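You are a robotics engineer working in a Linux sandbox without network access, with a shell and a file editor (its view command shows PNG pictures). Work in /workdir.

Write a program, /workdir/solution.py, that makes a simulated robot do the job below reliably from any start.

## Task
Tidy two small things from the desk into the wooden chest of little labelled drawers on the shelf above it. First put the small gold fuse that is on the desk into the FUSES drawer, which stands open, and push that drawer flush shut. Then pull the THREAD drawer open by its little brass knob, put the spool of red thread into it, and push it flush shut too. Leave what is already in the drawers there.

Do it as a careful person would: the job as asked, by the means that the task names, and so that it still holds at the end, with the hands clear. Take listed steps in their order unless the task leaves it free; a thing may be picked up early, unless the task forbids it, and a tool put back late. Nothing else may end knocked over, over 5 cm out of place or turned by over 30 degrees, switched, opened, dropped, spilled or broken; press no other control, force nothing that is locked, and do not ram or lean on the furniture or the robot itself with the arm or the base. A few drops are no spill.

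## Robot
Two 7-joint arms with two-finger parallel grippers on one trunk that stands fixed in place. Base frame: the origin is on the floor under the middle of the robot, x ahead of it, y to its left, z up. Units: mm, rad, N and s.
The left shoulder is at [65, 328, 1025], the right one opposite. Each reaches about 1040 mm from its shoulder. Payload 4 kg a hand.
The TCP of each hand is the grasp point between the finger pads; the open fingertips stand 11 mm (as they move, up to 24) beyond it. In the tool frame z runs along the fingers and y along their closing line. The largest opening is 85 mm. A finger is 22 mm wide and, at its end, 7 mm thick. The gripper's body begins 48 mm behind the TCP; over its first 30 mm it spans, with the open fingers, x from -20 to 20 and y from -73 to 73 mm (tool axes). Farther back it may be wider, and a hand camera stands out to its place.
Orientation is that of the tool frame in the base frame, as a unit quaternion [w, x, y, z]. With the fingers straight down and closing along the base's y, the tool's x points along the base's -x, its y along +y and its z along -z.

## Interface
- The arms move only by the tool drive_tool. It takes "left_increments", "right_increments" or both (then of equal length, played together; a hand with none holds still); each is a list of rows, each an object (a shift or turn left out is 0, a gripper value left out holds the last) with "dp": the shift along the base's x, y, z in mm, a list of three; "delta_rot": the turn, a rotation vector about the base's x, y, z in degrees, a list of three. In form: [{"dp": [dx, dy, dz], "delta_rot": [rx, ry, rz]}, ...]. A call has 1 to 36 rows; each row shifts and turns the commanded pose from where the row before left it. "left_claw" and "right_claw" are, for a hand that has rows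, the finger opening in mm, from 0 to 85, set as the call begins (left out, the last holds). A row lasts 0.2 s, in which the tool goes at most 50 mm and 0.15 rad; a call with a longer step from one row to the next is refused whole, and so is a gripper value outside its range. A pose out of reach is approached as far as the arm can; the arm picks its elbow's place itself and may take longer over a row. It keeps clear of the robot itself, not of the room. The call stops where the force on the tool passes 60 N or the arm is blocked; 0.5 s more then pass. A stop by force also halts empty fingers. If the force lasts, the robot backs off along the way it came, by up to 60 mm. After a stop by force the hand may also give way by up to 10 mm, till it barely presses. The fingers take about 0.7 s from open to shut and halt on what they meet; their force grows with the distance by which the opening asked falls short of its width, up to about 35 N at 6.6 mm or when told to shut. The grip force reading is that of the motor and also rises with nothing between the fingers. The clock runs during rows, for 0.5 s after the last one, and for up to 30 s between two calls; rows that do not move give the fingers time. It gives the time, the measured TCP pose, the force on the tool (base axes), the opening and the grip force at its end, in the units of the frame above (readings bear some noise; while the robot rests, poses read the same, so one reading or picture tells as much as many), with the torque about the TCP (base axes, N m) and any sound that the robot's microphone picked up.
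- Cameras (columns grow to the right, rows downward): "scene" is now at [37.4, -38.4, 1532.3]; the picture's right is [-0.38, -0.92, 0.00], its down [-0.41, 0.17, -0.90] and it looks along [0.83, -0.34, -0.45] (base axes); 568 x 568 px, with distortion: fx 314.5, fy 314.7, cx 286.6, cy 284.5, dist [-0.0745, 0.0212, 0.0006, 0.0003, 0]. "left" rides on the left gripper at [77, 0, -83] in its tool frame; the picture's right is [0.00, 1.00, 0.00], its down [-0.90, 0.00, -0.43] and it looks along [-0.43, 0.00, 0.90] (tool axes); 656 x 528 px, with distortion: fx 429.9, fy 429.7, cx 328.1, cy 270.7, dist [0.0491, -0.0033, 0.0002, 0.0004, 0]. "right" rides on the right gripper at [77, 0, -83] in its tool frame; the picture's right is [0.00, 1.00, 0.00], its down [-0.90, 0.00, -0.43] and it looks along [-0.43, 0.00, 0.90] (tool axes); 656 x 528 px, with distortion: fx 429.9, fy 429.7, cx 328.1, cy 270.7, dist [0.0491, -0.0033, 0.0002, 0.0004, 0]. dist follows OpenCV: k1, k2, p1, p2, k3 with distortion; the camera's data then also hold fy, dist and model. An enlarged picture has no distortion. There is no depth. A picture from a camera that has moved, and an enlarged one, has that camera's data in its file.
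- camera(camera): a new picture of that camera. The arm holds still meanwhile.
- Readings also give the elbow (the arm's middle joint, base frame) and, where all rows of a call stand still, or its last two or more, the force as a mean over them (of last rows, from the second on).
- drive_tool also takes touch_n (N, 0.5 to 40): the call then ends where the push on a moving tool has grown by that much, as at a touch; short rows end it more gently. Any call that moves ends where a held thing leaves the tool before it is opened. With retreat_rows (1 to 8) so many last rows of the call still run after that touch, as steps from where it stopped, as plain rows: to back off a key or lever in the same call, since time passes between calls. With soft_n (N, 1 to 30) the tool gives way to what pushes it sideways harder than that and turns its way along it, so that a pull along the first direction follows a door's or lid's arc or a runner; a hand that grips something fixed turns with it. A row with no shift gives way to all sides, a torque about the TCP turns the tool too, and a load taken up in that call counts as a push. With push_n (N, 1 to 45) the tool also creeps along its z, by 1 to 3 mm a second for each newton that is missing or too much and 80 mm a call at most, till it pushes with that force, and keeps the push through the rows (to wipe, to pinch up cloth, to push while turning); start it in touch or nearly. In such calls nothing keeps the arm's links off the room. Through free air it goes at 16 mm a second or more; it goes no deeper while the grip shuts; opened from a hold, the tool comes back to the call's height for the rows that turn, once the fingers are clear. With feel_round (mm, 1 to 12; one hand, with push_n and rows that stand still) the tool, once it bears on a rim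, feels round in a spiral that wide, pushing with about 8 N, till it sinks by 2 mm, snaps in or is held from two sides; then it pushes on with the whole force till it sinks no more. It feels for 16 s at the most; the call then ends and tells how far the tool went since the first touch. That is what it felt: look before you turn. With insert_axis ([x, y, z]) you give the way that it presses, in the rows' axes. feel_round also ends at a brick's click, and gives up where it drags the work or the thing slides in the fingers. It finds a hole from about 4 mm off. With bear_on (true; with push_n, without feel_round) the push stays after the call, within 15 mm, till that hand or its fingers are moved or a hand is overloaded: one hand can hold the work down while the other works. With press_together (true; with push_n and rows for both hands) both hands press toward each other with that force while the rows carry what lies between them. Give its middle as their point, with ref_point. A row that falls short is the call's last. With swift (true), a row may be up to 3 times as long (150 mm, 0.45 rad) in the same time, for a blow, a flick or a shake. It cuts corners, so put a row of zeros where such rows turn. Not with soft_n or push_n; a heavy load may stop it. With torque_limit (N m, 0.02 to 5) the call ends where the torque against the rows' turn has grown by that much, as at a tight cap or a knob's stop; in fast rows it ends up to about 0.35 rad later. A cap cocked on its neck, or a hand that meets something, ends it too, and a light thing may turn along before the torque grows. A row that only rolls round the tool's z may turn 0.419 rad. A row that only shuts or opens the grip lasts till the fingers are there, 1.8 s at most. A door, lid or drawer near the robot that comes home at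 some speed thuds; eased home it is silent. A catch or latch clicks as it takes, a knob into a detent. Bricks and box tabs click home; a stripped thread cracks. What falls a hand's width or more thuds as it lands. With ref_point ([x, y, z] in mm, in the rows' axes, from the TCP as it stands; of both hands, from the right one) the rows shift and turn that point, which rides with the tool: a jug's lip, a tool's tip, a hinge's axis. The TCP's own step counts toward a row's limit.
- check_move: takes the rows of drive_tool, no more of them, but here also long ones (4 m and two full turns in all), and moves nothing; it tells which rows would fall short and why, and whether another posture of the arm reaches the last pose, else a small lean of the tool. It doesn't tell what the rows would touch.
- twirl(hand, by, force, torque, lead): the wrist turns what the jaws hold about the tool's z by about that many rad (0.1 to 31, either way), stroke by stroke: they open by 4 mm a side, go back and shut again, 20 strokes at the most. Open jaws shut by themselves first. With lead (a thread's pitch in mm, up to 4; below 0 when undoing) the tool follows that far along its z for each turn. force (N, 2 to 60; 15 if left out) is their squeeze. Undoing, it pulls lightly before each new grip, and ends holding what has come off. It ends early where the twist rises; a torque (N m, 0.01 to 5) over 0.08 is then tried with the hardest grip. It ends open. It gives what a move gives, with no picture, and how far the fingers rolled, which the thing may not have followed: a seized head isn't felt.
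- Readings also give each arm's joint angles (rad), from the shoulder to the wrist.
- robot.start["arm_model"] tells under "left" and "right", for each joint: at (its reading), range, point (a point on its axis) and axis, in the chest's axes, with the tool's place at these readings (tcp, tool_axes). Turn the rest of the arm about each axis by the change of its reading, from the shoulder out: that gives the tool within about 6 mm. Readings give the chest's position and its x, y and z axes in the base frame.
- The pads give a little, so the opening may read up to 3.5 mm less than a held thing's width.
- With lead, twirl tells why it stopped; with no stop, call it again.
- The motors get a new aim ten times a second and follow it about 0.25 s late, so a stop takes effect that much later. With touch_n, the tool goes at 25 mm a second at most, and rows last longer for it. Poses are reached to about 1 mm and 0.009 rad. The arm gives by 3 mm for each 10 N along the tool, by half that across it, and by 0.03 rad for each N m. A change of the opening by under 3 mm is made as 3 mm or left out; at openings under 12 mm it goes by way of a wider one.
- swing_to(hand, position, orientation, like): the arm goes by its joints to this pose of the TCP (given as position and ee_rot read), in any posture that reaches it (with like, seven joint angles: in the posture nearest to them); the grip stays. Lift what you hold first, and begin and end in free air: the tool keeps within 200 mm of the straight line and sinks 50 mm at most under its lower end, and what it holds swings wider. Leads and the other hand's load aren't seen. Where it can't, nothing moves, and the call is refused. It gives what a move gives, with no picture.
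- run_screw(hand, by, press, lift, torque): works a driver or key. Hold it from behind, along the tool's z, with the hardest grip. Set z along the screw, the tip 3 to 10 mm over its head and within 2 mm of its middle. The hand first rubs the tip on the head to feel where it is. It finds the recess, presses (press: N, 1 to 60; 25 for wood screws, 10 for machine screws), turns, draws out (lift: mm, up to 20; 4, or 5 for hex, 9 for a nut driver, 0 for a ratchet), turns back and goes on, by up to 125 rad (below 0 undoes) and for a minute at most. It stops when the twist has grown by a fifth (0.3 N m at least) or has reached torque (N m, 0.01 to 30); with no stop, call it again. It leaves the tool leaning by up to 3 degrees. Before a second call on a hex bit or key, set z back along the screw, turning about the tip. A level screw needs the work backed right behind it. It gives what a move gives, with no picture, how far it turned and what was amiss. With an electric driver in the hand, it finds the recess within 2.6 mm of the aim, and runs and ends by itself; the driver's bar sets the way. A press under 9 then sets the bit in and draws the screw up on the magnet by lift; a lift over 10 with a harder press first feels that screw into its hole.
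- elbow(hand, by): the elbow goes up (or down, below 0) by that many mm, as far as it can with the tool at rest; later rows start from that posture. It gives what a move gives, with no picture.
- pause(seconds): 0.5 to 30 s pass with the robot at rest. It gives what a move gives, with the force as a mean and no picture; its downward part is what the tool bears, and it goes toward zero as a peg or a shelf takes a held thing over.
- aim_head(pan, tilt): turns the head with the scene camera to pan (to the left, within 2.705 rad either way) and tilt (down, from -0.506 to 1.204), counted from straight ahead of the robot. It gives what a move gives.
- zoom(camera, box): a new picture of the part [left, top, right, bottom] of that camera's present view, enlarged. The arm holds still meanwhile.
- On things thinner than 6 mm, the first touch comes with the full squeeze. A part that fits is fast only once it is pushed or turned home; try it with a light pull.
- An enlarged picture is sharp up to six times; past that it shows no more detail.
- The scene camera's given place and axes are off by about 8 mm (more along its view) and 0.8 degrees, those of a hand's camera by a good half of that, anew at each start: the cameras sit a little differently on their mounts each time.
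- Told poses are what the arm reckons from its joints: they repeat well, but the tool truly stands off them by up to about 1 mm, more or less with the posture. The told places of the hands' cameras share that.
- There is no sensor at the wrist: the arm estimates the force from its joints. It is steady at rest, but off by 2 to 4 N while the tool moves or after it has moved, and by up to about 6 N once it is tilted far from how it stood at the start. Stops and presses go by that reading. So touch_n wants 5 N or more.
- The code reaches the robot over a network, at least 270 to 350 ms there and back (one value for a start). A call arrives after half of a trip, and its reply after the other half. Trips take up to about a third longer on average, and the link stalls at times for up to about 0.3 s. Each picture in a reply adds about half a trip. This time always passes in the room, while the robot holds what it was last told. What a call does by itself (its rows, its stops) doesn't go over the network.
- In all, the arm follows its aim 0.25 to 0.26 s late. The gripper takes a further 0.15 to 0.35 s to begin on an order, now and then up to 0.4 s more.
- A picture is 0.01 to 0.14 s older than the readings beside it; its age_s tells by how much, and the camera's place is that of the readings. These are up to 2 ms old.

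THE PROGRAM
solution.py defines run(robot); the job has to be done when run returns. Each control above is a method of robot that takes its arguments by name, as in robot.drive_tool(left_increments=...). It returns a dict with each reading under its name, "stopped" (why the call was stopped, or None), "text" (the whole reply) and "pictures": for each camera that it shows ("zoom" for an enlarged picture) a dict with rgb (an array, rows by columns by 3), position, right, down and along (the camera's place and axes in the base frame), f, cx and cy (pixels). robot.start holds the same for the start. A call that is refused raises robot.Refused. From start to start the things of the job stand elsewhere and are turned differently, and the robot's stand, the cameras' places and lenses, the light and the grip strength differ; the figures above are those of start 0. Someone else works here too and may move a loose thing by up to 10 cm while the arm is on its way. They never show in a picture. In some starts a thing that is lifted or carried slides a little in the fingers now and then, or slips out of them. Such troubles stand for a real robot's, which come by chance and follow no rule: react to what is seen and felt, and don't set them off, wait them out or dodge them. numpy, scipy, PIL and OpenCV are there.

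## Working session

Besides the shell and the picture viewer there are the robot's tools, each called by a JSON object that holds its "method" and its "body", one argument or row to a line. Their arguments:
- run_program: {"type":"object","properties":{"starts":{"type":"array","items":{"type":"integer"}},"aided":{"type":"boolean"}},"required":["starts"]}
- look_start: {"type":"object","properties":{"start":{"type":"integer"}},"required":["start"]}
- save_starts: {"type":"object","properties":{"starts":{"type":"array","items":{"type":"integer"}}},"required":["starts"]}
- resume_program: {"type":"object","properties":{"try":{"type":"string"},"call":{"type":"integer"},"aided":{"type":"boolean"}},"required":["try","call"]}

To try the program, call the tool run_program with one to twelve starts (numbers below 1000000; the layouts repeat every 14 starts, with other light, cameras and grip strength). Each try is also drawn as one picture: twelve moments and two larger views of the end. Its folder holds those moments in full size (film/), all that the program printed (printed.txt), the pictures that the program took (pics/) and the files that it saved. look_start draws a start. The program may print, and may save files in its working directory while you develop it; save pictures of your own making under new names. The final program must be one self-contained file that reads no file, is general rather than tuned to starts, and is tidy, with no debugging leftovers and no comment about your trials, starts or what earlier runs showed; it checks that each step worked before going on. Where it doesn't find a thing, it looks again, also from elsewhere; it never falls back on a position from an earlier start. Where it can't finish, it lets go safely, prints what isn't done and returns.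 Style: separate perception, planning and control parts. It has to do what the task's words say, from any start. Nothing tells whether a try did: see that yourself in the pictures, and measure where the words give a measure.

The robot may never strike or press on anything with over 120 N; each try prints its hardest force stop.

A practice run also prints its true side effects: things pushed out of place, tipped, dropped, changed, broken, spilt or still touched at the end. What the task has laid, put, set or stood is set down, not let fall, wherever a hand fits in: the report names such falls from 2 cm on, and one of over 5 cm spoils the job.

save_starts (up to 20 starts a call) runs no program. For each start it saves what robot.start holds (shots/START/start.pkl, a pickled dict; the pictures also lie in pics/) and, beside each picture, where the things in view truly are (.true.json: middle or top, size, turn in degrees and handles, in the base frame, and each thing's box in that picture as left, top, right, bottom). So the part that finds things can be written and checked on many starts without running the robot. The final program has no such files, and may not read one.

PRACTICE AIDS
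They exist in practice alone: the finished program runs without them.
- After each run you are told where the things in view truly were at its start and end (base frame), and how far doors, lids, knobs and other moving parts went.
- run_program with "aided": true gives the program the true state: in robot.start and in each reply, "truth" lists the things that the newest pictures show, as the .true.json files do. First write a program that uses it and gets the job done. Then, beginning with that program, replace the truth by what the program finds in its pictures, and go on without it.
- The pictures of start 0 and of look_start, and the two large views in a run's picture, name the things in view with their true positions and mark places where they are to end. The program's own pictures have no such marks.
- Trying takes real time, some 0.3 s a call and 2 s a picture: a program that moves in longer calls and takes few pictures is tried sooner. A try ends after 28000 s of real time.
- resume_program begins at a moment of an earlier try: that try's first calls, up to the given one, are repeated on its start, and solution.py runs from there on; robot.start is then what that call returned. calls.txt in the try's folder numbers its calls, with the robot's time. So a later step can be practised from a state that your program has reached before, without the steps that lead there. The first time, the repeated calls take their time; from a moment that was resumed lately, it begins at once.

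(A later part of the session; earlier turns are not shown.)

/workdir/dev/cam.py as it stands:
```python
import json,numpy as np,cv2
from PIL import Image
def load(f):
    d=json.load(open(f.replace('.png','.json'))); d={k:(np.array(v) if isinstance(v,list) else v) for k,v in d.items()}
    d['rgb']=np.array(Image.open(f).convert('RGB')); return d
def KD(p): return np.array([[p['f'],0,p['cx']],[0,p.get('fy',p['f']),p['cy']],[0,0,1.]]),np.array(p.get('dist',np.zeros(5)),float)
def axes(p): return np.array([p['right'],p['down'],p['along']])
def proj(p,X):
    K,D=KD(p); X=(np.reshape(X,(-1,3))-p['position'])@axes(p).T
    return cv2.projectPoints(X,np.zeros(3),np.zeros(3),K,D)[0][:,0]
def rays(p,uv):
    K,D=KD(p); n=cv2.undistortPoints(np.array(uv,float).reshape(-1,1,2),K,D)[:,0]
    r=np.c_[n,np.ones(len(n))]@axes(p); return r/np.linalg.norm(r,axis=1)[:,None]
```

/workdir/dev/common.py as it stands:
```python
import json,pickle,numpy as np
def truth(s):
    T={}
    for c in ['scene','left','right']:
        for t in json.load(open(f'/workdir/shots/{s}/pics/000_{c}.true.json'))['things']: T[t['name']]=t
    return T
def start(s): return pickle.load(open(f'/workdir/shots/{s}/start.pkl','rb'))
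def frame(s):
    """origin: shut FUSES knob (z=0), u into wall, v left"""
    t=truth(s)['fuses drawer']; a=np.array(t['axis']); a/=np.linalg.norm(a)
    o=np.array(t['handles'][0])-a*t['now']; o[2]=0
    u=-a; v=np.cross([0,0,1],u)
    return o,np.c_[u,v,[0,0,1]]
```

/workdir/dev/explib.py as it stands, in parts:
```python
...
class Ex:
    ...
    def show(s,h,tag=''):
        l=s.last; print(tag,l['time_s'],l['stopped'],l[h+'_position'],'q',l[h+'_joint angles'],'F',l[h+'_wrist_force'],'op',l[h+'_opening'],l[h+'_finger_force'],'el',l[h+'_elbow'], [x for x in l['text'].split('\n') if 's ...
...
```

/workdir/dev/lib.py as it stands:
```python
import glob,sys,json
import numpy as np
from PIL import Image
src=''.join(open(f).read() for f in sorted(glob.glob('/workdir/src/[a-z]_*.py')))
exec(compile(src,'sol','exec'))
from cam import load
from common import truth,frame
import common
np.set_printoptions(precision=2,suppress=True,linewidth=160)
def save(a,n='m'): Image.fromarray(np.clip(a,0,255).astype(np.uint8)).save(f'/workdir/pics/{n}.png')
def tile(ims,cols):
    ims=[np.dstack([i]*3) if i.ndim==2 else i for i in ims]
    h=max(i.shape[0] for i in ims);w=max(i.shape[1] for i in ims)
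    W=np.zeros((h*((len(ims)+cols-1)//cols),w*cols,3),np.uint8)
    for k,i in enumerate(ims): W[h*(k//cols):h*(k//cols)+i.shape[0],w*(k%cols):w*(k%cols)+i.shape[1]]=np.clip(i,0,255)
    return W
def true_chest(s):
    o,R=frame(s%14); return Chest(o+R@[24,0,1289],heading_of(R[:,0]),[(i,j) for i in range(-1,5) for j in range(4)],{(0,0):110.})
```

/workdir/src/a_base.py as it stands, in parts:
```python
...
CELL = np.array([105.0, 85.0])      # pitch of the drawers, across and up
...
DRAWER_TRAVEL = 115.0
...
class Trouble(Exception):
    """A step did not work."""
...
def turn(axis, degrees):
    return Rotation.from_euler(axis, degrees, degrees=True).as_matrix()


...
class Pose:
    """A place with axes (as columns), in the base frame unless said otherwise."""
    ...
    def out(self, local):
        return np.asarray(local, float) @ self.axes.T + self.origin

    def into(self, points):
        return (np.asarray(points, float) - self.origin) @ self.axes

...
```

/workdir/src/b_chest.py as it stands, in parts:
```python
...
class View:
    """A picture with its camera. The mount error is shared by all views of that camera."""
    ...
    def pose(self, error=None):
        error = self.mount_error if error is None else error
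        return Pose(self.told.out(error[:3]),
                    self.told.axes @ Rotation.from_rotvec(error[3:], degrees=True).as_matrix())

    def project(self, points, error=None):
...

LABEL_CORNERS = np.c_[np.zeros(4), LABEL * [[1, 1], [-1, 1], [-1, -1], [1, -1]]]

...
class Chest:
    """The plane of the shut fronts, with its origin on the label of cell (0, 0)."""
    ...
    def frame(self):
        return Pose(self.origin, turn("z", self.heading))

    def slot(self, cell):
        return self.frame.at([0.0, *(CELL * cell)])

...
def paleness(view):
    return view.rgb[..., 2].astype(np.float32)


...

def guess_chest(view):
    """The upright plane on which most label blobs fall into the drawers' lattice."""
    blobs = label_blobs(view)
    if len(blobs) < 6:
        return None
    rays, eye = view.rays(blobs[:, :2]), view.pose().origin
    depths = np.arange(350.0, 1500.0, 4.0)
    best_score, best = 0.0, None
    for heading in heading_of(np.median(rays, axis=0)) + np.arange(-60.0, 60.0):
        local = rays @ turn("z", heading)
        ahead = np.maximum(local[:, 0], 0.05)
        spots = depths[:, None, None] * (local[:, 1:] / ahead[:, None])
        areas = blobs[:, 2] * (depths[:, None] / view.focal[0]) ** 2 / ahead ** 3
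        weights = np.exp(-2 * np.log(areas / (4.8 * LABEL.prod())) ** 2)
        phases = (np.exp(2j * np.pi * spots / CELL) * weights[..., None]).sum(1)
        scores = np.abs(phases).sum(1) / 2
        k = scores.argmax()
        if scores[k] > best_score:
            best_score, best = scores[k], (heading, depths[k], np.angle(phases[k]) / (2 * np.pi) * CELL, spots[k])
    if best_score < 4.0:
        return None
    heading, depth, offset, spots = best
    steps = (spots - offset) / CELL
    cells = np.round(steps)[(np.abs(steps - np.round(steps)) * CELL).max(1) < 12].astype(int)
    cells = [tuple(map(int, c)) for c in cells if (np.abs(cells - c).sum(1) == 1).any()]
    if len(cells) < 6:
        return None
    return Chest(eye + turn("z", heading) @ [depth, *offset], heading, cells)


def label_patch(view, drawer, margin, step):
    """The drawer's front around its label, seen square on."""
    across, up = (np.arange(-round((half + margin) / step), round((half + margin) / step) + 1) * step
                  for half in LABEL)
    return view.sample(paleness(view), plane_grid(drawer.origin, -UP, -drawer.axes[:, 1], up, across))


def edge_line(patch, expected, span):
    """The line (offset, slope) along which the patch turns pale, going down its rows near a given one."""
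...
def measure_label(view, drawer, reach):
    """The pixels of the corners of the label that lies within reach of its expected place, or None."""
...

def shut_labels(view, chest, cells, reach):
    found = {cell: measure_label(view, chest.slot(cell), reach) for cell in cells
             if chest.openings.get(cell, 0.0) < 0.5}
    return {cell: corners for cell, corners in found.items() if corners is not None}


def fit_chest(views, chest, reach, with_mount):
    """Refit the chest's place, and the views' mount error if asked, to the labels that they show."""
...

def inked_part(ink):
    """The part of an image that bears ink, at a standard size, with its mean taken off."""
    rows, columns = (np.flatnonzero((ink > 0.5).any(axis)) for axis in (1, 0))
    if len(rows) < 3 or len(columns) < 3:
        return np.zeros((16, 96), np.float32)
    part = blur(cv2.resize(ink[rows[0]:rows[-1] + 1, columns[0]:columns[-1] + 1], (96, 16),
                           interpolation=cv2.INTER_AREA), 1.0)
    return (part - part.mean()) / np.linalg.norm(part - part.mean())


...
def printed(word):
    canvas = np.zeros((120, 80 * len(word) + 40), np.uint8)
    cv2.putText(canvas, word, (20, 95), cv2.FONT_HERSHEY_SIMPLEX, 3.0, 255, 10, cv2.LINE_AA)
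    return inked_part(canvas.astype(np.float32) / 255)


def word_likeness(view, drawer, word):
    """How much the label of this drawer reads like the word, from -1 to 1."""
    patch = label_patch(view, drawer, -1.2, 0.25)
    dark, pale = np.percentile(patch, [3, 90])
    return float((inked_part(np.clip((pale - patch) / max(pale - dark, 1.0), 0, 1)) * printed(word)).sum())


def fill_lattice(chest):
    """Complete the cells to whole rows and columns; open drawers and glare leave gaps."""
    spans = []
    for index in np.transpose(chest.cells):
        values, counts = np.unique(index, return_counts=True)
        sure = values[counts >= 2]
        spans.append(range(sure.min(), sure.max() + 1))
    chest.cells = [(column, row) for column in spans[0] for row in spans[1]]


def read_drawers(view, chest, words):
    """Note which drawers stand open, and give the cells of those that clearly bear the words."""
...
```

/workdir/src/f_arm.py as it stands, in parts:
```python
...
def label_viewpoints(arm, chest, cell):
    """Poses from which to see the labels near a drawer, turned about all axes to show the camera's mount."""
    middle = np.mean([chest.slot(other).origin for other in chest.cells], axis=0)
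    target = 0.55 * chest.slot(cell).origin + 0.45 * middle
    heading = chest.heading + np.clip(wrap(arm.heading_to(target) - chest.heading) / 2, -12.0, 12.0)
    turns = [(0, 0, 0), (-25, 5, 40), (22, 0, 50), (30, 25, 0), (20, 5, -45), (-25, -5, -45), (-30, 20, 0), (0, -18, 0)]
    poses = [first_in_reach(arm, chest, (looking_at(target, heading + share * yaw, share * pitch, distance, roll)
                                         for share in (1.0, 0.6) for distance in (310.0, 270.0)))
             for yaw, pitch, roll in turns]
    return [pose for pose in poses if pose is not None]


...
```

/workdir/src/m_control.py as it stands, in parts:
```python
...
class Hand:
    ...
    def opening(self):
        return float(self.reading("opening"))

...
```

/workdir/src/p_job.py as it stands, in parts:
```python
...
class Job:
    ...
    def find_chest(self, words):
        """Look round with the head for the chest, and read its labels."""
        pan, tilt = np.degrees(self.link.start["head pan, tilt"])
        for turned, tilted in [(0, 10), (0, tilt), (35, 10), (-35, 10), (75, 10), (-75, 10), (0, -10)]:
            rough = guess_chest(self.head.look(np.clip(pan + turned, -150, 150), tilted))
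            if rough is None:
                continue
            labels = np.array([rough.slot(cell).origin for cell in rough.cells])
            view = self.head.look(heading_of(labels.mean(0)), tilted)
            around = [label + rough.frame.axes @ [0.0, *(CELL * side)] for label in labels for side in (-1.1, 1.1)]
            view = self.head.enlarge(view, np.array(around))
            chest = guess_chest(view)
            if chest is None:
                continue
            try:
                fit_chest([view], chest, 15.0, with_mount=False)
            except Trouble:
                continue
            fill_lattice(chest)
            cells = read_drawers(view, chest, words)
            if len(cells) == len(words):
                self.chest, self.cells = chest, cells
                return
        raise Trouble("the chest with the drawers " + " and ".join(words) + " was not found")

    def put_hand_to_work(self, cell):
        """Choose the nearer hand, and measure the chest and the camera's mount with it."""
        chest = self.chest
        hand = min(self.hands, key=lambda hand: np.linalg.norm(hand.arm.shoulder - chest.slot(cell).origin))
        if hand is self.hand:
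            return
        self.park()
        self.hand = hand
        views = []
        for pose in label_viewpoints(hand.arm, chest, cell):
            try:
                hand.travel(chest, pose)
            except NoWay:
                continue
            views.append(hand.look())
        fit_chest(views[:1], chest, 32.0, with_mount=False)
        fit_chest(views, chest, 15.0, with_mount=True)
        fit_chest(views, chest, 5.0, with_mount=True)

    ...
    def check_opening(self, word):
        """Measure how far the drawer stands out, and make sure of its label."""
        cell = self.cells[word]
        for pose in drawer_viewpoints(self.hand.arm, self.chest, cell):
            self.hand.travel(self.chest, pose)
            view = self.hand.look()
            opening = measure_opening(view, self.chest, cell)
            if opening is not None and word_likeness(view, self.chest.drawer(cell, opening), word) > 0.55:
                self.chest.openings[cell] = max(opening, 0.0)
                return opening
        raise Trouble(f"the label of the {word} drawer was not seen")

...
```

{"method": "run_program", "body": {
  "starts": [14,15,16,17,21],
  "aided": true
}}

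```text
start 14: the program ran to its end; ended at 56 s after 31 calls; force stops 0; side effects: none; picture: runs/008_start14/film.png
truly, at the start (base frame, mm): plug fuse middle [671.0, -138.0, 774.0], turned 132.0 degrees; fuses drawer middle [875.0, -459.0, 1261.0], slid to 110.0 (shut 0.0, open 115.0); thread drawer middle [879.0, -611.0, 1261.0], slid to 0.0 (shut 0.0, open 115.0); thread spool middle [750.0, -272.0, 782.0], turned -157.0 degrees; brooch middle [453.0, -438.0, 766.0], turned -135.0 degrees; reading glasses middle [552.0, -339.0, 769.0], turned -135.0 degrees; Monday evening lid middle [480.0, -582.0, 784.0], turned to -0.0 degrees (shut 0.0, open 125.0); Tuesday evening lid middle [462.0, -600.0, 784.0], turned to -0.0 degrees (shut 0.0, open 125.0)
truly, at the end (base frame, mm): plug fuse middle [671.0, -138.0, 774.0], turned 132.0 degrees; fuses drawer middle [875.0, -459.0, 1261.0], slid to 110.0 (shut 0.0, open 115.0); thread drawer middle [879.0, -611.0, 1261.0], slid to 0.0 (shut 0.0, open 115.0); thread spool middle [750.0, -272.0, 782.0], turned -157.0 degrees; brooch middle [453.0, -438.0, 766.0], turned -135.0 degrees; reading glasses middle [552.0, -339.0, 769.0], turned -135.0 degrees; Monday evening lid middle [480.0, -582.0, 784.0], turned to -0.0 degrees (shut 0.0, open 125.0); Tuesday evening lid middle [462.0, -600.0, 784.0], turned to -0.0 degrees (shut 0.0, open 125.0); ultrasonic cleaner clean key middle [624.0, -519.0, 793.0], slid to -0.0 (shut 0.0, open 4.0); Wednesday evening lid middle [443.0, -619.0, 784.0], turned to -0.0 degrees (shut 0.0, open 125.0); rechargeable battery middle [295.0, -596.0, 766.0], turned -135.0 degrees; Thursday evening lid middle [425.0, -637.0, 784.0], turned to -0.0 degrees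 (shut 0.0, open 125.0); Friday evening lid middle [407.0, -656.0, 784.0], turned to -0.0 degrees (shut 0.0, open 125.0); evening pill box middle [426.0, -638.0, 771.0], turned -135.0 degrees
truly, parts that move: fuses drawer slides from 0 (shut) to 115 (open) mm: 110 at the start, 110 to 110 on the way, 110 at the end; thread drawer slides from 0 (shut) to 115 (open) mm: 0 at the start, 0 to 0 on the way, 0 at the end; Monday evening lid turns from 0 (shut) to 125 (open) degrees: -0 at the start, -0 to -0 on the way, -0 at the end; Tuesday evening lid turns from 0 (shut) to 125 (open) degrees: -0 at the start, -0 to -0 on the way, -0 at the end; ultrasonic cleaner clean key slides from 0 (shut) to 4 (open) mm: -0 at the start, -0 to -0 on the way, -0 at the end; Wednesday evening lid turns from 0 (shut) to 125 (open) degrees: -0 at the start, -0 to -0 on the way, -0 at the end; Thursday evening lid turns from 0 (shut) to 125 (open) degrees: -0 at the start, -0 to -0 on the way, -0 at the end; Friday evening lid turns from 0 (shut) to 125 (open) degrees: -0 at the start, -0 to -0 on the way, -0 at the end
TROUBLE the chest with the drawers FUSES and THREAD was not found

start 15: the program ran to its end; ended at 58 s after 31 calls; force stops 0; side effects: none; picture: runs/008_start15/film.png
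truly, at the start (base frame, mm): plug fuse middle [548.0, 547.0, 774.0], turned -142.0 degrees; fuses drawer middle [894.0, 244.0, 1261.0], slid to 110.0 (shut 0.0, open 115.0); thread drawer middle [1004.0, 139.0, 1261.0], slid to 0.0 (shut 0.0, open 115.0); thread spool middle [641.0, 221.0, 782.0], turned 42.0 degrees; rechargeable battery middle [580.0, -353.0, 766.0], turned -90.0 degrees; rechargeable battery middle [580.0, -308.0, 766.0], turned -90.0 degrees; rechargeable battery middle [580.0, -263.0, 766.0], turned -90.0 degrees; right hearing aid middle [596.0, 321.0, 765.0], turned -90.0 degrees; left hearing aid middle [596.0, 401.0, 765.0], turned -90.0 degrees; shopping list middle [580.0, -480.0, 761.0], its own corners [[506.0, -436.0, 760.0], [515.0, -536.0, 761.0], [654.0, -524.0, 760.0], [645.0, -424.0, 760.0]], 100% lying open
truly, at the end (base frame, mm): plug fuse middle [548.0, 547.0, 774.0], turned -142.0 degrees; fuses drawer middle [894.0, 244.0, 1261.0], slid to 110.0 (shut 0.0, open 115.0); thread drawer middle [1004.0, 139.0, 1261.0], slid to 0.0 (shut 0.0, open 115.0); thread spool middle [641.0, 221.0, 782.0], turned 42.0 degrees; rechargeable battery middle [580.0, -308.0, 766.0], turned -90.0 degrees; rechargeable battery middle [580.0, -353.0, 766.0], turned -90.0 degrees; rechargeable battery middle [580.0, -263.0, 766.0], turned -90.0 degrees; right hearing aid middle [596.0, 321.0, 765.0], turned -90.0 degrees; left hearing aid middle [596.0, 401.0, 765.0], turned -90.0 degrees; shopping list middle [580.0, -480.0, 761.0], its own corners [[506.0, -436.0, 760.0], [515.0, -536.0, 761.0], [654.0, -524.0, 760.0], [645.0, -424.0, 760.0]], 100% lying open; Sunday evening lid middle [701.0, -278.0, 784.0], turned to -0.0 degrees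 (shut 0.0, open 125.0); Saturday evening lid middle [701.0, -252.0, 784.0], turned to -0.0 degrees (shut 0.0, open 125.0); reading glasses middle [580.0, 100.0, 769.0], turned -90.0 degrees; Friday evening lid middle [701.0, -226.0, 784.0], turned to -0.0 degrees (shut 0.0, open 125.0)
truly, parts that move: fuses drawer slides from 0 (shut) to 115 (open) mm: 110 at the start, 110 to 110 on the way, 110 at the end; thread drawer slides from 0 (shut) to 115 (open) mm: 0 at the start, 0 to 0 on the way, 0 at the end; Sunday evening lid turns from 0 (shut) to 125 (open) degrees: -0 at the start, -0 to -0 on the way, -0 at the end; Saturday evening lid turns from 0 (shut) to 125 (open) degrees: -0 at the start, -0 to -0 on the way, -0 at the end; Friday evening lid turns from 0 (shut) to 125 (open) degrees: -0 at the start, -0 to -0 on the way, -0 at the end
TROUBLE the chest with the drawers FUSES and THREAD was not found

start 16: the program ran to its end; ended at 64 s after 31 calls; force stops 0; side effects: none; picture: runs/008_start16/film.png
truly, at the start (base frame, mm): plug fuse middle [652.0, -239.0, 774.0], turned 13.0 degrees; fuses drawer middle [663.0, -672.0, 1261.0], slid to 110.0 (shut 0.0, open 115.0); thread spool middle [602.0, -600.0, 782.0], turned -162.0 degrees; right hearing aid middle [507.0, -406.0, 765.0], turned -135.0 degrees; left hearing aid middle [563.0, -350.0, 765.0], turned -135.0 degrees; reading glasses middle [339.0, -552.0, 769.0], turned -135.0 degrees
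truly, at the end (base frame, mm): plug fuse middle [652.0, -239.0, 774.0], turned 13.0 degrees; fuses drawer middle [663.0, -672.0, 1261.0], slid to 110.0 (shut 0.0, open 115.0); thread drawer middle [667.0, -824.0, 1261.0], slid to 0.0 (shut 0.0, open 115.0); thread spool middle [602.0, -600.0, 782.0], turned -162.0 degrees; right hearing aid middle [507.0, -406.0, 765.0], turned -135.0 degrees; left hearing aid middle [563.0, -350.0, 765.0], turned -135.0 degrees; hearing aid dryer dry key middle [621.0, -529.0, 791.0], slid to -0.0 (shut 0.0, open 4.0)
truly, parts that move: fuses drawer slides from 0 (shut) to 115 (open) mm: 110 at the start, 110 to 110 on the way, 110 at the end; thread drawer slides from 0 (shut) to 115 (open) mm: 0 at the start, 0 to 0 on the way, 0 at the end; hearing aid dryer dry key slides from 0 (shut) to 4 (open) mm: -0 at the start, -0 to -0 on the way, -0 at the end
TROUBLE the chest with the drawers FUSES and THREAD was not found

start 17: the program ran to its end; ended at 57 s after 31 calls; force stops 0; side effects: none; picture: runs/008_start17/film.png
truly, at the start (base frame, mm): plug fuse middle [691.0, -507.0, 774.0], turned -16.0 degrees; fuses drawer middle [344.0, -894.0, 1261.0], slid to 110.0 (shut 0.0, open 115.0); thread drawer middle [239.0, -1004.0, 1261.0], slid to 0.0 (shut 0.0, open 115.0)
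truly, at the end (base frame, mm): plug fuse middle [691.0, -507.0, 774.0], turned -16.0 degrees; fuses drawer middle [344.0, -894.0, 1261.0], slid to 110.0 (shut 0.0, open 115.0); thread drawer middle [239.0, -1004.0, 1261.0], slid to 0.0 (shut 0.0, open 115.0); right hearing aid middle [421.0, -596.0, 765.0], turned -180.0 degrees; left hearing aid middle [501.0, -596.0, 765.0], turned -180.0 degrees
truly, parts that move: fuses drawer slides from 0 (shut) to 115 (open) mm: 110 at the start, 110 to 110 on the way, 110 at the end; thread drawer slides from 0 (shut) to 115 (open) mm: 0 at the start, 0 to 0 on the way, 0 at the end
TROUBLE the chest with the drawers FUSES and THREAD was not found

start 21: the program ran to its end; ended at 212 s after 126 calls; force stops 0; side effects: none; picture: runs/008_start21/film.png
truly, at the start (base frame, mm): plug fuse middle [665.0, -146.0, 774.0], turned -124.0 degrees; fuses drawer middle [663.0, -601.0, 1261.0], slid to 110.0 (shut 0.0, open 115.0); thread drawer middle [667.0, -753.0, 1261.0], slid to 0.0 (shut 0.0, open 115.0); thread spool middle [602.0, -592.0, 782.0], turned 44.0 degrees; right hearing aid middle [507.0, -336.0, 765.0], turned -135.0 degrees; reading glasses middle [339.0, -481.0, 769.0], turned -135.0 degrees; left hearing aid middle [563.0, -279.0, 765.0], turned -135.0 degrees; hearing aid dryer dry key middle [621.0, -458.0, 791.0], slid to -0.0 (shut 0.0, open 4.0)
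truly, at the end (base frame, mm): plug fuse middle [665.0, -146.0, 774.0], turned -124.0 degrees; fuses drawer middle [741.0, -679.0, 1261.0], slid to -0.0 (shut 0.0, open 115.0); thread drawer middle [667.0, -753.0, 1261.0], slid to -0.0 (shut 0.0, open 115.0); thread spool middle [602.0, -592.0, 782.0], turned 44.0 degrees; right hearing aid middle [507.0, -336.0, 765.0], turned -135.0 degrees; reading glasses middle [339.0, -481.0, 769.0], turned -135.0 degrees; left hearing aid middle [563.0, -279.0, 765.0], turned -135.0 degrees; hearing aid dryer dry key middle [621.0, -458.0, 791.0], slid to -0.0 (shut 0.0, open 4.0); hearing aid dryer lid middle [689.0, -491.0, 821.0], turned to -0.0 degrees (shut 0.0, open 105.0); ultrasonic cleaner lid middle [508.0, -691.0, 862.0], turned to -0.0 degrees (shut 0.0, open 105.0); ultrasonic cleaner clean key middle [412.0, -660.0, 793.0], slid to -0.0 (shut 0.0, open 4.0); hearing aid dryer middle [674.0, -476.0, 787.0], turned -135.0 degrees
truly, parts that move: fuses drawer slides from 0 (shut) to 115 (open) mm: 110 at the start, -0 to 110 on the way, -0 at the end; thread drawer slides from 0 (shut) to 115 (open) mm: 0 at the start, 0 to 108.9 on the way, -0 at the end; hearing aid dryer dry key slides from 0 (shut) to 4 (open) mm: -0 at the start, -0 to -0 on the way, -0 at the end; hearing aid dryer lid turns from 0 (shut) to 105 (open) degrees: -0 at the start, -0 to -0 on the way, -0 at the end; ultrasonic cleaner lid turns from 0 (shut) to 105 (open) degrees: -0 at the start, -0 to -0 on the way, -0 at the end; ultrasonic cleaner clean key slides from 0 (shut) to 4 (open) mm: -0 at the start, -0 to -0 on the way, -0 at the end; magnets drawer slides from 0 (shut) to 115 (open) mm: 0 at the start, 0 to 0 on the way,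 0 at the end; beads drawer slides from 0 (shut) to 115 (open) mm: 0 at the start, 0 to 0 on the way, 0 at the end
{'FUSES': (1, -3), 'THREAD': (0, -3)} 24 {(1, -3): 109.45751826476064}
head knob err [ 3.6 -6.4  2.1] head 0.07 None
right knob err [ 0.8 -0.   0. ] head 0.0 [-0.56, 2.13, 5.0, -0.71, 0.0, 0.1]
FUSES open 110.1 110.0
THREAD open 109.1 108.9
```

```bash
cd /workdir/dev && cat > t5.py <<'E'
from lib import *
import glob
ims=[]
for r in ('008_start14','008_start15','008_start16','008_start17'):
    for f in sorted(glob.glob(f'../runs/{r}/pics/*zoom.png'))[:2]:
        v=View(load(f)); c=guess_chest(v); ims.append(v.rgb)
        if c is None: print(f,None); continue
        T=true_chest(int(r[9:]))
        def e():
            e=T.frame.into(c.origin); e[1:]-=np.round(e[1:]/CELL)*CELL; return e,round(c.heading-T.heading,1)
        print(f[8:],len(c.cells),e(),end=' ')
        try: n=fit_chest([v],c,15.,False)
        except Trouble as t: print(t); continue
        fill_lattice(c); print(len(n),e(),len(c.cells),read_drawers(v,c,['FUSES','THREAD']),c.openings)
save(cv2.resize(tile(ims,4),None,fx=.8,fy=.8,interpolation=cv2.INTER_AREA))
E
python3 t5.py
```

```text
008_start14/pics/009_zoom.png 23 (array([14.48, -6.76,  5.42]), np.float64(0.5)) 23 (array([17.18, -7.57,  5.29]), np.float64(0.8)) 24 {'FUSES': (3, -3)} {(3, -3): 112.41776486119394}
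008_start14/pics/014_zoom.png 23 (array([-10.5 ,  -7.24,   6.34]), np.float64(-0.4)) 22 (array([12.22, -2.41,  6.09]), np.float64(0.8)) 24 {'FUSES': (3, -3)} {(3, -3): 112.67410201455093}
008_start15/pics/009_zoom.png 23 (array([11.83,  3.11, -1.96]), np.float64(1.0)) 23 (array([28.84,  6.52, -3.35]), np.float64(2.0)) 24 {} {(2, -3): 112.43413013694209}
008_start15/pics/014_zoom.png 23 (array([ 6.34,  8.93, -4.74]), np.float64(1.4)) 23 (array([20.49, 12.44, -5.12]), np.float64(1.8)) 24 {'FUSES': (2, -3)} {(2, -3): 112.72682896509367}
008_start16/pics/009_zoom.png 25 (array([30.78,  3.86,  1.81]), np.float64(5.2)) 16 (array([13.85,  3.54,  3.92]), np.float64(1.2)) 72 {} {}
008_start16/pics/015_zoom.png 23 (array([15.85,  6.66,  0.85]), np.float64(1.0)) 23 (array([15.83,  6.73,  1.34]), np.float64(1.1)) 24 {'FUSES': (0, -3)} {(0, -3): 112.37979078117289, (0, 0): 15.517838348341021}
008_start17/pics/009_zoom.png 24 (array([-0.16, -1.09, -8.92]), np.float64(1.3)) 22 (array([-1.57,  1.34, -9.29]), np.float64(0.8)) 24 {'FUSES': (3, -3)} {(3, -3): 110.86731166458497}
008_start17/pics/014_zoom.png 23 (array([24.56, 10.41, -6.9 ]), np.float64(2.7)) 22 (array([-4.64,  2.37, -5.93]), np.float64(0.7)) 24 {'FUSES': (3, -3)} {(3, -3): 110.65944212331064}
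```

View /workdir/pics/m.png

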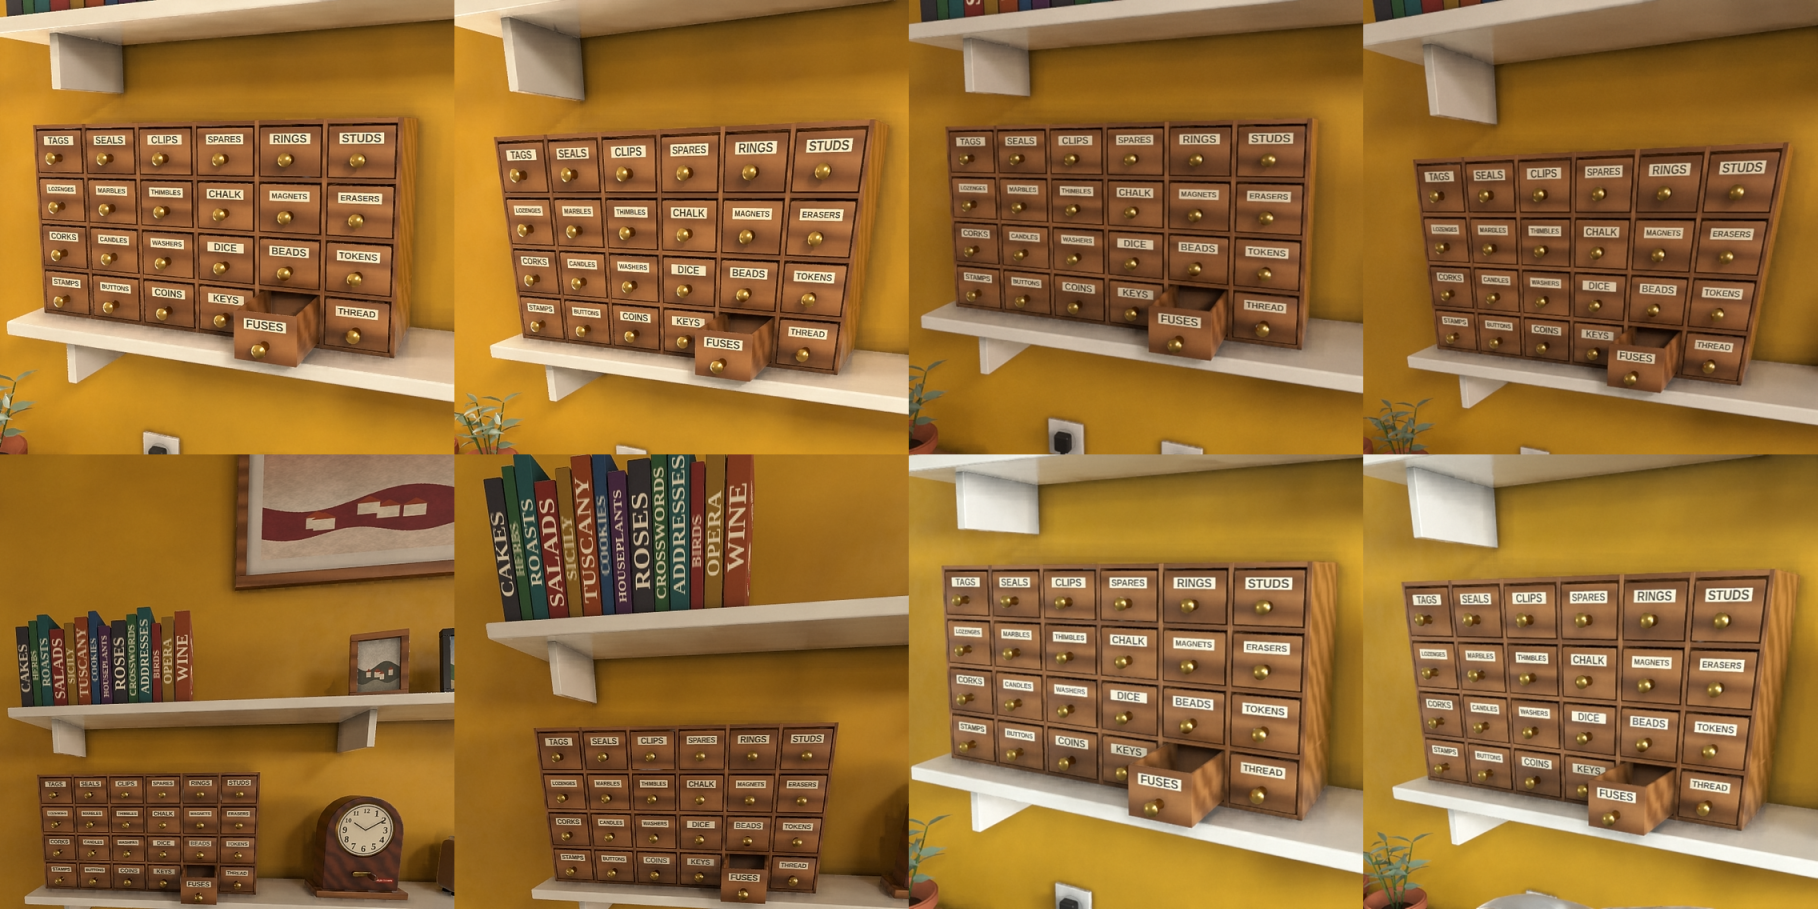

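```bash
cd /workdir && python3 - <<'E'
s=open('src/b_chest.py').read()
a=s.index("    cells = [tuple(map(int, c)) for c in cells if"); b=s.index("def label_patch")
s=s[:a]+'''    if len(cells) < 6:
        return None
    filled = np.zeros(np.ptp(cells, axis=0) + 1, bool)
    filled[tuple((cells - cells.min(0)).T)] = True
    groups = ndimage.label(filled)[0]
    block = np.argwhere(groups == np.bincount(groups[filled]).argmax()) + cells.min(0)
    if len(block) < 6 or np.ptp(block, axis=0).min() < 1:
        return None
    columns, rows = (range(low, high + 1) for low, high in zip(block.min(0), block.max(0)))
    return Chest(eye + turn("z", heading) @ [depth, *offset], heading, [(i, j) for i in columns for j in rows])


'''+s[b:]
a=s.index("def shut_labels"); b=s.index("def inked_part")
s=s[:a]+'''def middle_of(corners):
    """Where the diagonals of a quadrangle cross."""
    share = np.linalg.solve(np.c_[corners[2] - corners[0], corners[1] - corners[3]], corners[1] - corners[0])[0]
    return corners[0] + share * (corners[2] - corners[0])


def shut_labels(view, chest, cells, reach):
    """The middles of the shut drawers' labels that a view shows: in the chest's frame, and as pixels."""
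    found = [(cell, measure_label(view, chest.slot(cell), reach)) for cell in cells
             if chest.openings.get(cell, 0.0) < 0.5]
    found = [(cell, corners) for cell, corners in found if corners is not None]
    return (np.array([[0.0, *(CELL * cell)] for cell, _ in found]),
            np.array([middle_of(corners) for _, corners in found]))


def fit_chest(views, chest, reach):
    """Refit the chest's place and the mount error of the views' camera to the labels that they show."""
    seen = [(view, *shut_labels(view, chest, chest.cells, reach)) for view in views]
    seen = [sight for sight in seen if len(sight[1]) >= 3]
    if len(seen) < min(len(views), 3):
        raise Trouble("too few labels of the chest were seen")

    def misses(x):
        frame, mount, strays = Pose(x[:3], turn("z", x[3])), x[4:10], x[10:].reshape(-1, 6)
        terms = [(view.project(frame.out(local), mount + stray) - pixels).ravel() / 0.3
                 for (view, local, pixels), stray in zip(seen, strays)]
        return np.concatenate(terms + [mount / MOUNT_SPREAD, (strays / POSE_SPREAD).ravel()])

    first = np.r_[chest.origin, chest.heading, views[0].mount_error, np.zeros(6 * len(seen))]
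    fit = least_squares(misses, first, loss="soft_l1", f_scale=2.0)
    if np.median(np.abs(fit.fun)) > 3.0:
        raise Trouble("the labels do not fit the chest's lattice")
    chest.origin, chest.heading = fit.x[:3], fit.x[3]
    views[0].mount_error[:] = fit.x[4:10]


def measure_opening(view, chest, cell):
    """How far a drawer stands out, judged against the shut ones around it, and its label's corners; or None."""
    local, pixels = shut_labels(view, chest, [other for other in chest.cells
                                              if 0 < np.abs(np.subtract(other, cell)).max() <= 2], 5.0)
    error = view.mount_error
    if len(local) >= 2:
        error = least_squares(lambda e: np.r_[(view.project(chest.frame.out(local), e) - pixels).ravel() / 0.3,
                                              (e - view.mount_error) / (2 * POSE_SPREAD)], error, loss="soft_l1").x

    def misses(opening, corners):
        drawer = chest.drawer(cell, opening[0])
        middle = view.project(drawer.origin, error) - middle_of(corners)
        outline = view.project(drawer.out(LABEL_CORNERS), error) - corners - middle
        scale = np.linalg.norm(drawer.origin - view.pose().origin) / view.focal[0]
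        return scale * np.r_[middle, 0.15 * outline.ravel()]

    best_miss, best = 2.0, None
    for guess in np.arange(0.0, DRAWER_TRAVEL + 5, 8.0):
        corners = measure_label(view, chest.drawer(cell, guess), 6.0)
        if corners is not None:
            fit = least_squares(misses, [guess], args=(corners,))
            if np.linalg.norm(fit.fun) < best_miss and fit.x[0] > -15.0:
                best_miss, best = np.linalg.norm(fit.fun), (float(fit.x[0]), corners)
    return best


'''+s[b:]
a=s.index("def word_likeness")
s=s[:a]+'''def word_likeness(view, corners, word):
    """How much the label with these corners reads like the word, from -1 to 1."""
    target = np.float32([[-5, -5], [245, -5], [245, 57], [-5, 57]])
    patch = cv2.warpPerspective(paleness(view), cv2.getPerspectiveTransform(np.float32(corners), target), (240, 52),
                                flags=cv2.INTER_CUBIC)
    dark, pale = np.percentile(patch, [3, 90])
    return float((inked_part(np.clip((pale - patch) / max(pale - dark, 1.0), 0, 1)) * printed(word)).sum())


def read_drawers(view, chest, words):
    """Note which drawers stand open, and give the cells of those that clearly bear the words."""
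    labels = {cell: measure_opening(view, chest, cell) for cell in chest.cells}
    labels = {cell: label for cell, label in labels.items() if label is not None}
    chest.openings.update({cell: opening for cell, (opening, _) in labels.items() if opening > 30.0})
    found = {}
    for word in words:
        scores = {cell: word_likeness(view, corners, word) for cell, (_, corners) in labels.items()}
        best, second = (sorted(scores.values(), reverse=True) + [0.0, 0.0])[:2]
        if best > LEGIBLE and best > second + 0.15:
            found[word] = max(scores, key=scores.get)
    return found


'''
s=s.replace('''LABEL_CORNERS = np.c_''','''MOUNT_SPREAD = np.repeat([6.0, 0.8], 3)     # how far a camera may sit off its told place (mm, degrees)
POSE_SPREAD = np.repeat([0.5, 0.1], 3)      # and how much more each told pose may stray
LEGIBLE = 0.55
LABEL_CORNERS = np.c_''')
open('src/b_chest.py','w').write(s)
s=open('src/p_job.py').read()
s=s.replace("fit_chest([view], chest, 15.0, with_mount=False)","fit_chest([view], chest, 15.0)\n                fit_chest([view], chest, 6.0)").replace("            fill_lattice(chest)\n","").replace(", with_mount=False","").replace(", with_mount=True","")
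s=s.replace('''            opening = measure_opening(view, self.chest, cell)
            if opening is not None and word_likeness(view, self.chest.drawer(cell, opening), word) > 0.55:
''','''            opening, corners = measure_opening(view, self.chest, cell) or (None, None)
            if opening is not None and word_likeness(view, corners, word) > LEGIBLE:
''')
open('src/p_job.py','w').write(s)
E
cd dev && cat > t5.py <<'E'
from lib import *
import glob,time
for f in sorted(glob.glob(f'../runs/00[78]*/pics/*zoom.png')):
        r=f.split('/')[2]; v=View(load(f)); c=guess_chest(v); t0=time.time()
        if c is None: print(f,None); continue
        T=true_chest(int(r[9:]))
        def e():
            e=T.frame.into(c.slot(c.cells[8]).origin); e[1:]-=np.round(e[1:]/CELL)*CELL; return e.round(0),float(round(c.heading-T.heading,1))
        print(r[9:],f[-12:-9],len(c.cells),*e(),end=' ')
        try: fit_chest([v],c,15.);fit_chest([v],c,6.)
        except Trouble as t: print(t); continue
        R=read_drawers(v,c,['FUSES','THREAD'])
        L={k:measure_opening(v,c,k) for k in c.cells}
        sc=[np.array(sorted([word_likeness(v,l[1],w) for l in L.values() if l])[-2:]) for w in('FUSES','THREAD')]
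        print(*e(),len(R),[round(x) for x in c.openings.values()],*sc,sum(l is not None for l in L.values()),round(time.time()-t0,1))
E
python3 t5.py
```

```text
8 009 24 [-9. 12. 24.] 1.0 [-11.  12.  14.] 0.9 2 [110] [0.33 0.88] [0.36 0.79] 24 3.7
14 009 24 [11. -7.  5.] 0.5 [ 2. -9.  2.] -0.3 2 [110] [0.28 0.91] [0.45 0.87] 24 3.3
14 014 24 [-7. -7.  6.] -0.4 [ 0. -4.  3.] 0.1 2 [110] [0.39 0.88] [0.47 0.79] 23 3.2
14 020 20 [ 5. -9.  7.] -0.4 [ 3. -9.  2.] -0.3 1 [110] [0.34 0.94] [0.11 0.14] 20 2.6
14 025 24 [16. -6.  5.] 1.5 [ 2. -9.  0.] -0.3 2 [110] [0.29 0.9 ] [0.48 0.86] 24 3.3
14 035 24 [ 14. -11.   4.] 0.3 [  3. -13.   1.] -0.6 2 [110] [0.4  0.93] [0.48 0.88] 24 3.0
15 009 24 [ 6.  3. -2.] 1.0 [ 7.  6. -1.] 0.0 2 [110] [0.38 0.88] [0.49 0.8 ] 24 3.2
15 014 24 [-1.  9. -5.] 1.4 [ 3. 12. -4.] 0.5 2 [111] [0.27 0.87] [0.47 0.75] 24 3.3
15 019 24 [11.  5. -2.] 0.8 [ 6.  6. -1.] -0.0 2 [110] [0.29 0.9 ] [0.44 0.77] 24 3.4
15 025 20 [13.  4. -5.] -1.4 [ 7.  5. -1.] -0.0 2 [110] [0.31 0.94] [0.49 0.87] 16 2.3
15 034 24 [12. -2.  1.] 0.8 [8. 1. 1.] -0.3 2 [110] [0.31 0.92] [0.45 0.85] 24 3.2
16 009 24 [31.  4.  2.] 5.2 [12.  5.  4.] 0.0 0 [] [0.12 0.13] [0.14 0.51] 17 3.3
16 015 24 [14.  7.  1.] 1.0 [10.  7.  1.] 0.2 1 [110] [0.3  0.79] [0.31 0.46] 23 3.7
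16 020 24 [12.  4.  5.] 0.5 [10.  6.  8.] 0.1 2 [110] [0.3  0.88] [0.39 0.76] 24 3.8
16 025 24 [11.  3.  4.] 0.1 [10.  5.  8.] -0.1 2 [110] [0.29 0.88] [0.32 0.82] 24 3.6
16 035 24 [16.  1.  7.] 0.8 [8. 2. 9.] -0.1 2 [110] [0.38 0.9 ] [0.42 0.87] 24 3.6
17 009 30 [-7. -1. -9.] 1.3 [-11.   1.   0.] 0.2 2 [110] [0.28 0.92] [0.41 0.81] 23 3.8
17 014 24 [ 5. 10. -7.] 2.7 [-12.   2.   3.] 0.3 2 [110] [0.29 0.91] [0.42 0.8 ] 23 3.2
17 019 20 [-10.  -0.  -9.] -1.0 [-11.  -0.  -1.] 0.3 1 [110] [0.4  0.95] [0.11 0.13] 20 2.6
17 024 30 [ -3.   2. -10.] 1.3 [-10.   1.   1.] 0.3 2 [110] [0.29 0.93] [0.38 0.83] 23 4.0
17 033 24 [ -5.  -2. -12.] 1.8 [-10.  -1.  -3.] 0.2 2 [110] [0.28 0.93] [0.39 0.82] 24 3.2
21 009 24 [-4.  7. -2.] 0.7 [-3.  7.  5.] -0.2 2 [110] [0.3  0.89] [0.46 0.85] 24 3.7
```

```bash
cd /workdir && python3 - <<'E'
s=open('src/b_chest.py').read()
s=s.replace('''    columns, rows = (range(low, high + 1) for low, high in zip(block.min(0), block.max(0)))
    return Chest(eye + turn("z", heading) @ [depth, *offset], heading, [(i, j) for i in columns for j in rows])
''','''    return Chest(eye + turn("z", heading) @ [depth, *offset], heading, whole_block(block))
''')
s=s.replace('''def guess_chest(view):''','''def whole_block(cells):
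    """All cells of the rows and columns that the given ones span."""
    columns, rows = (range(min(index), max(index) + 1) for index in zip(*cells))
    return [(column, row) for column in columns for row in rows]


def guess_chest(view):''')
s=s.replace('''    chest.openings.update(''','''    chest.cells = whole_block(labels or chest.cells)
    chest.openings.update(''').replace("LEGIBLE = 0.55","LEGIBLE = 0.6").replace("second + 0.15","second + 0.2")
s=s.replace('"""Note which drawers stand open, and give the cells of those that clearly bear the words."""','"""Note which drawers there are and which stand open; give the cells of those that bear the words."""')
open('src/b_chest.py','w').write(s)
s=open('src/p_job.py').read()
s=s.replace("for side in (-1.1, 1.1)","for side in (-1.5, 1.5)")
open('src/p_job.py','w').write(s)
s=open('src/f_arm.py').read()
s=s.replace("(-25, 5, 40), (22, 0, 50), (30, 25, 0), (20, 5, -45), (-25, -5, -45), (-30, 20, 0), (0, -18, 0)]","(-25, 5, 35), (22, 0, 40), (30, 25, 0), (20, 5, -35), (-25, -5, -40), (-30, 20, 0), (0, -18, 0)]")
open('src/f_arm.py','w').write(s)
E
cat src/[a-z]_*.py dev/trace.py dev/collect.py > solution.py
```

```text
(no output)
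```

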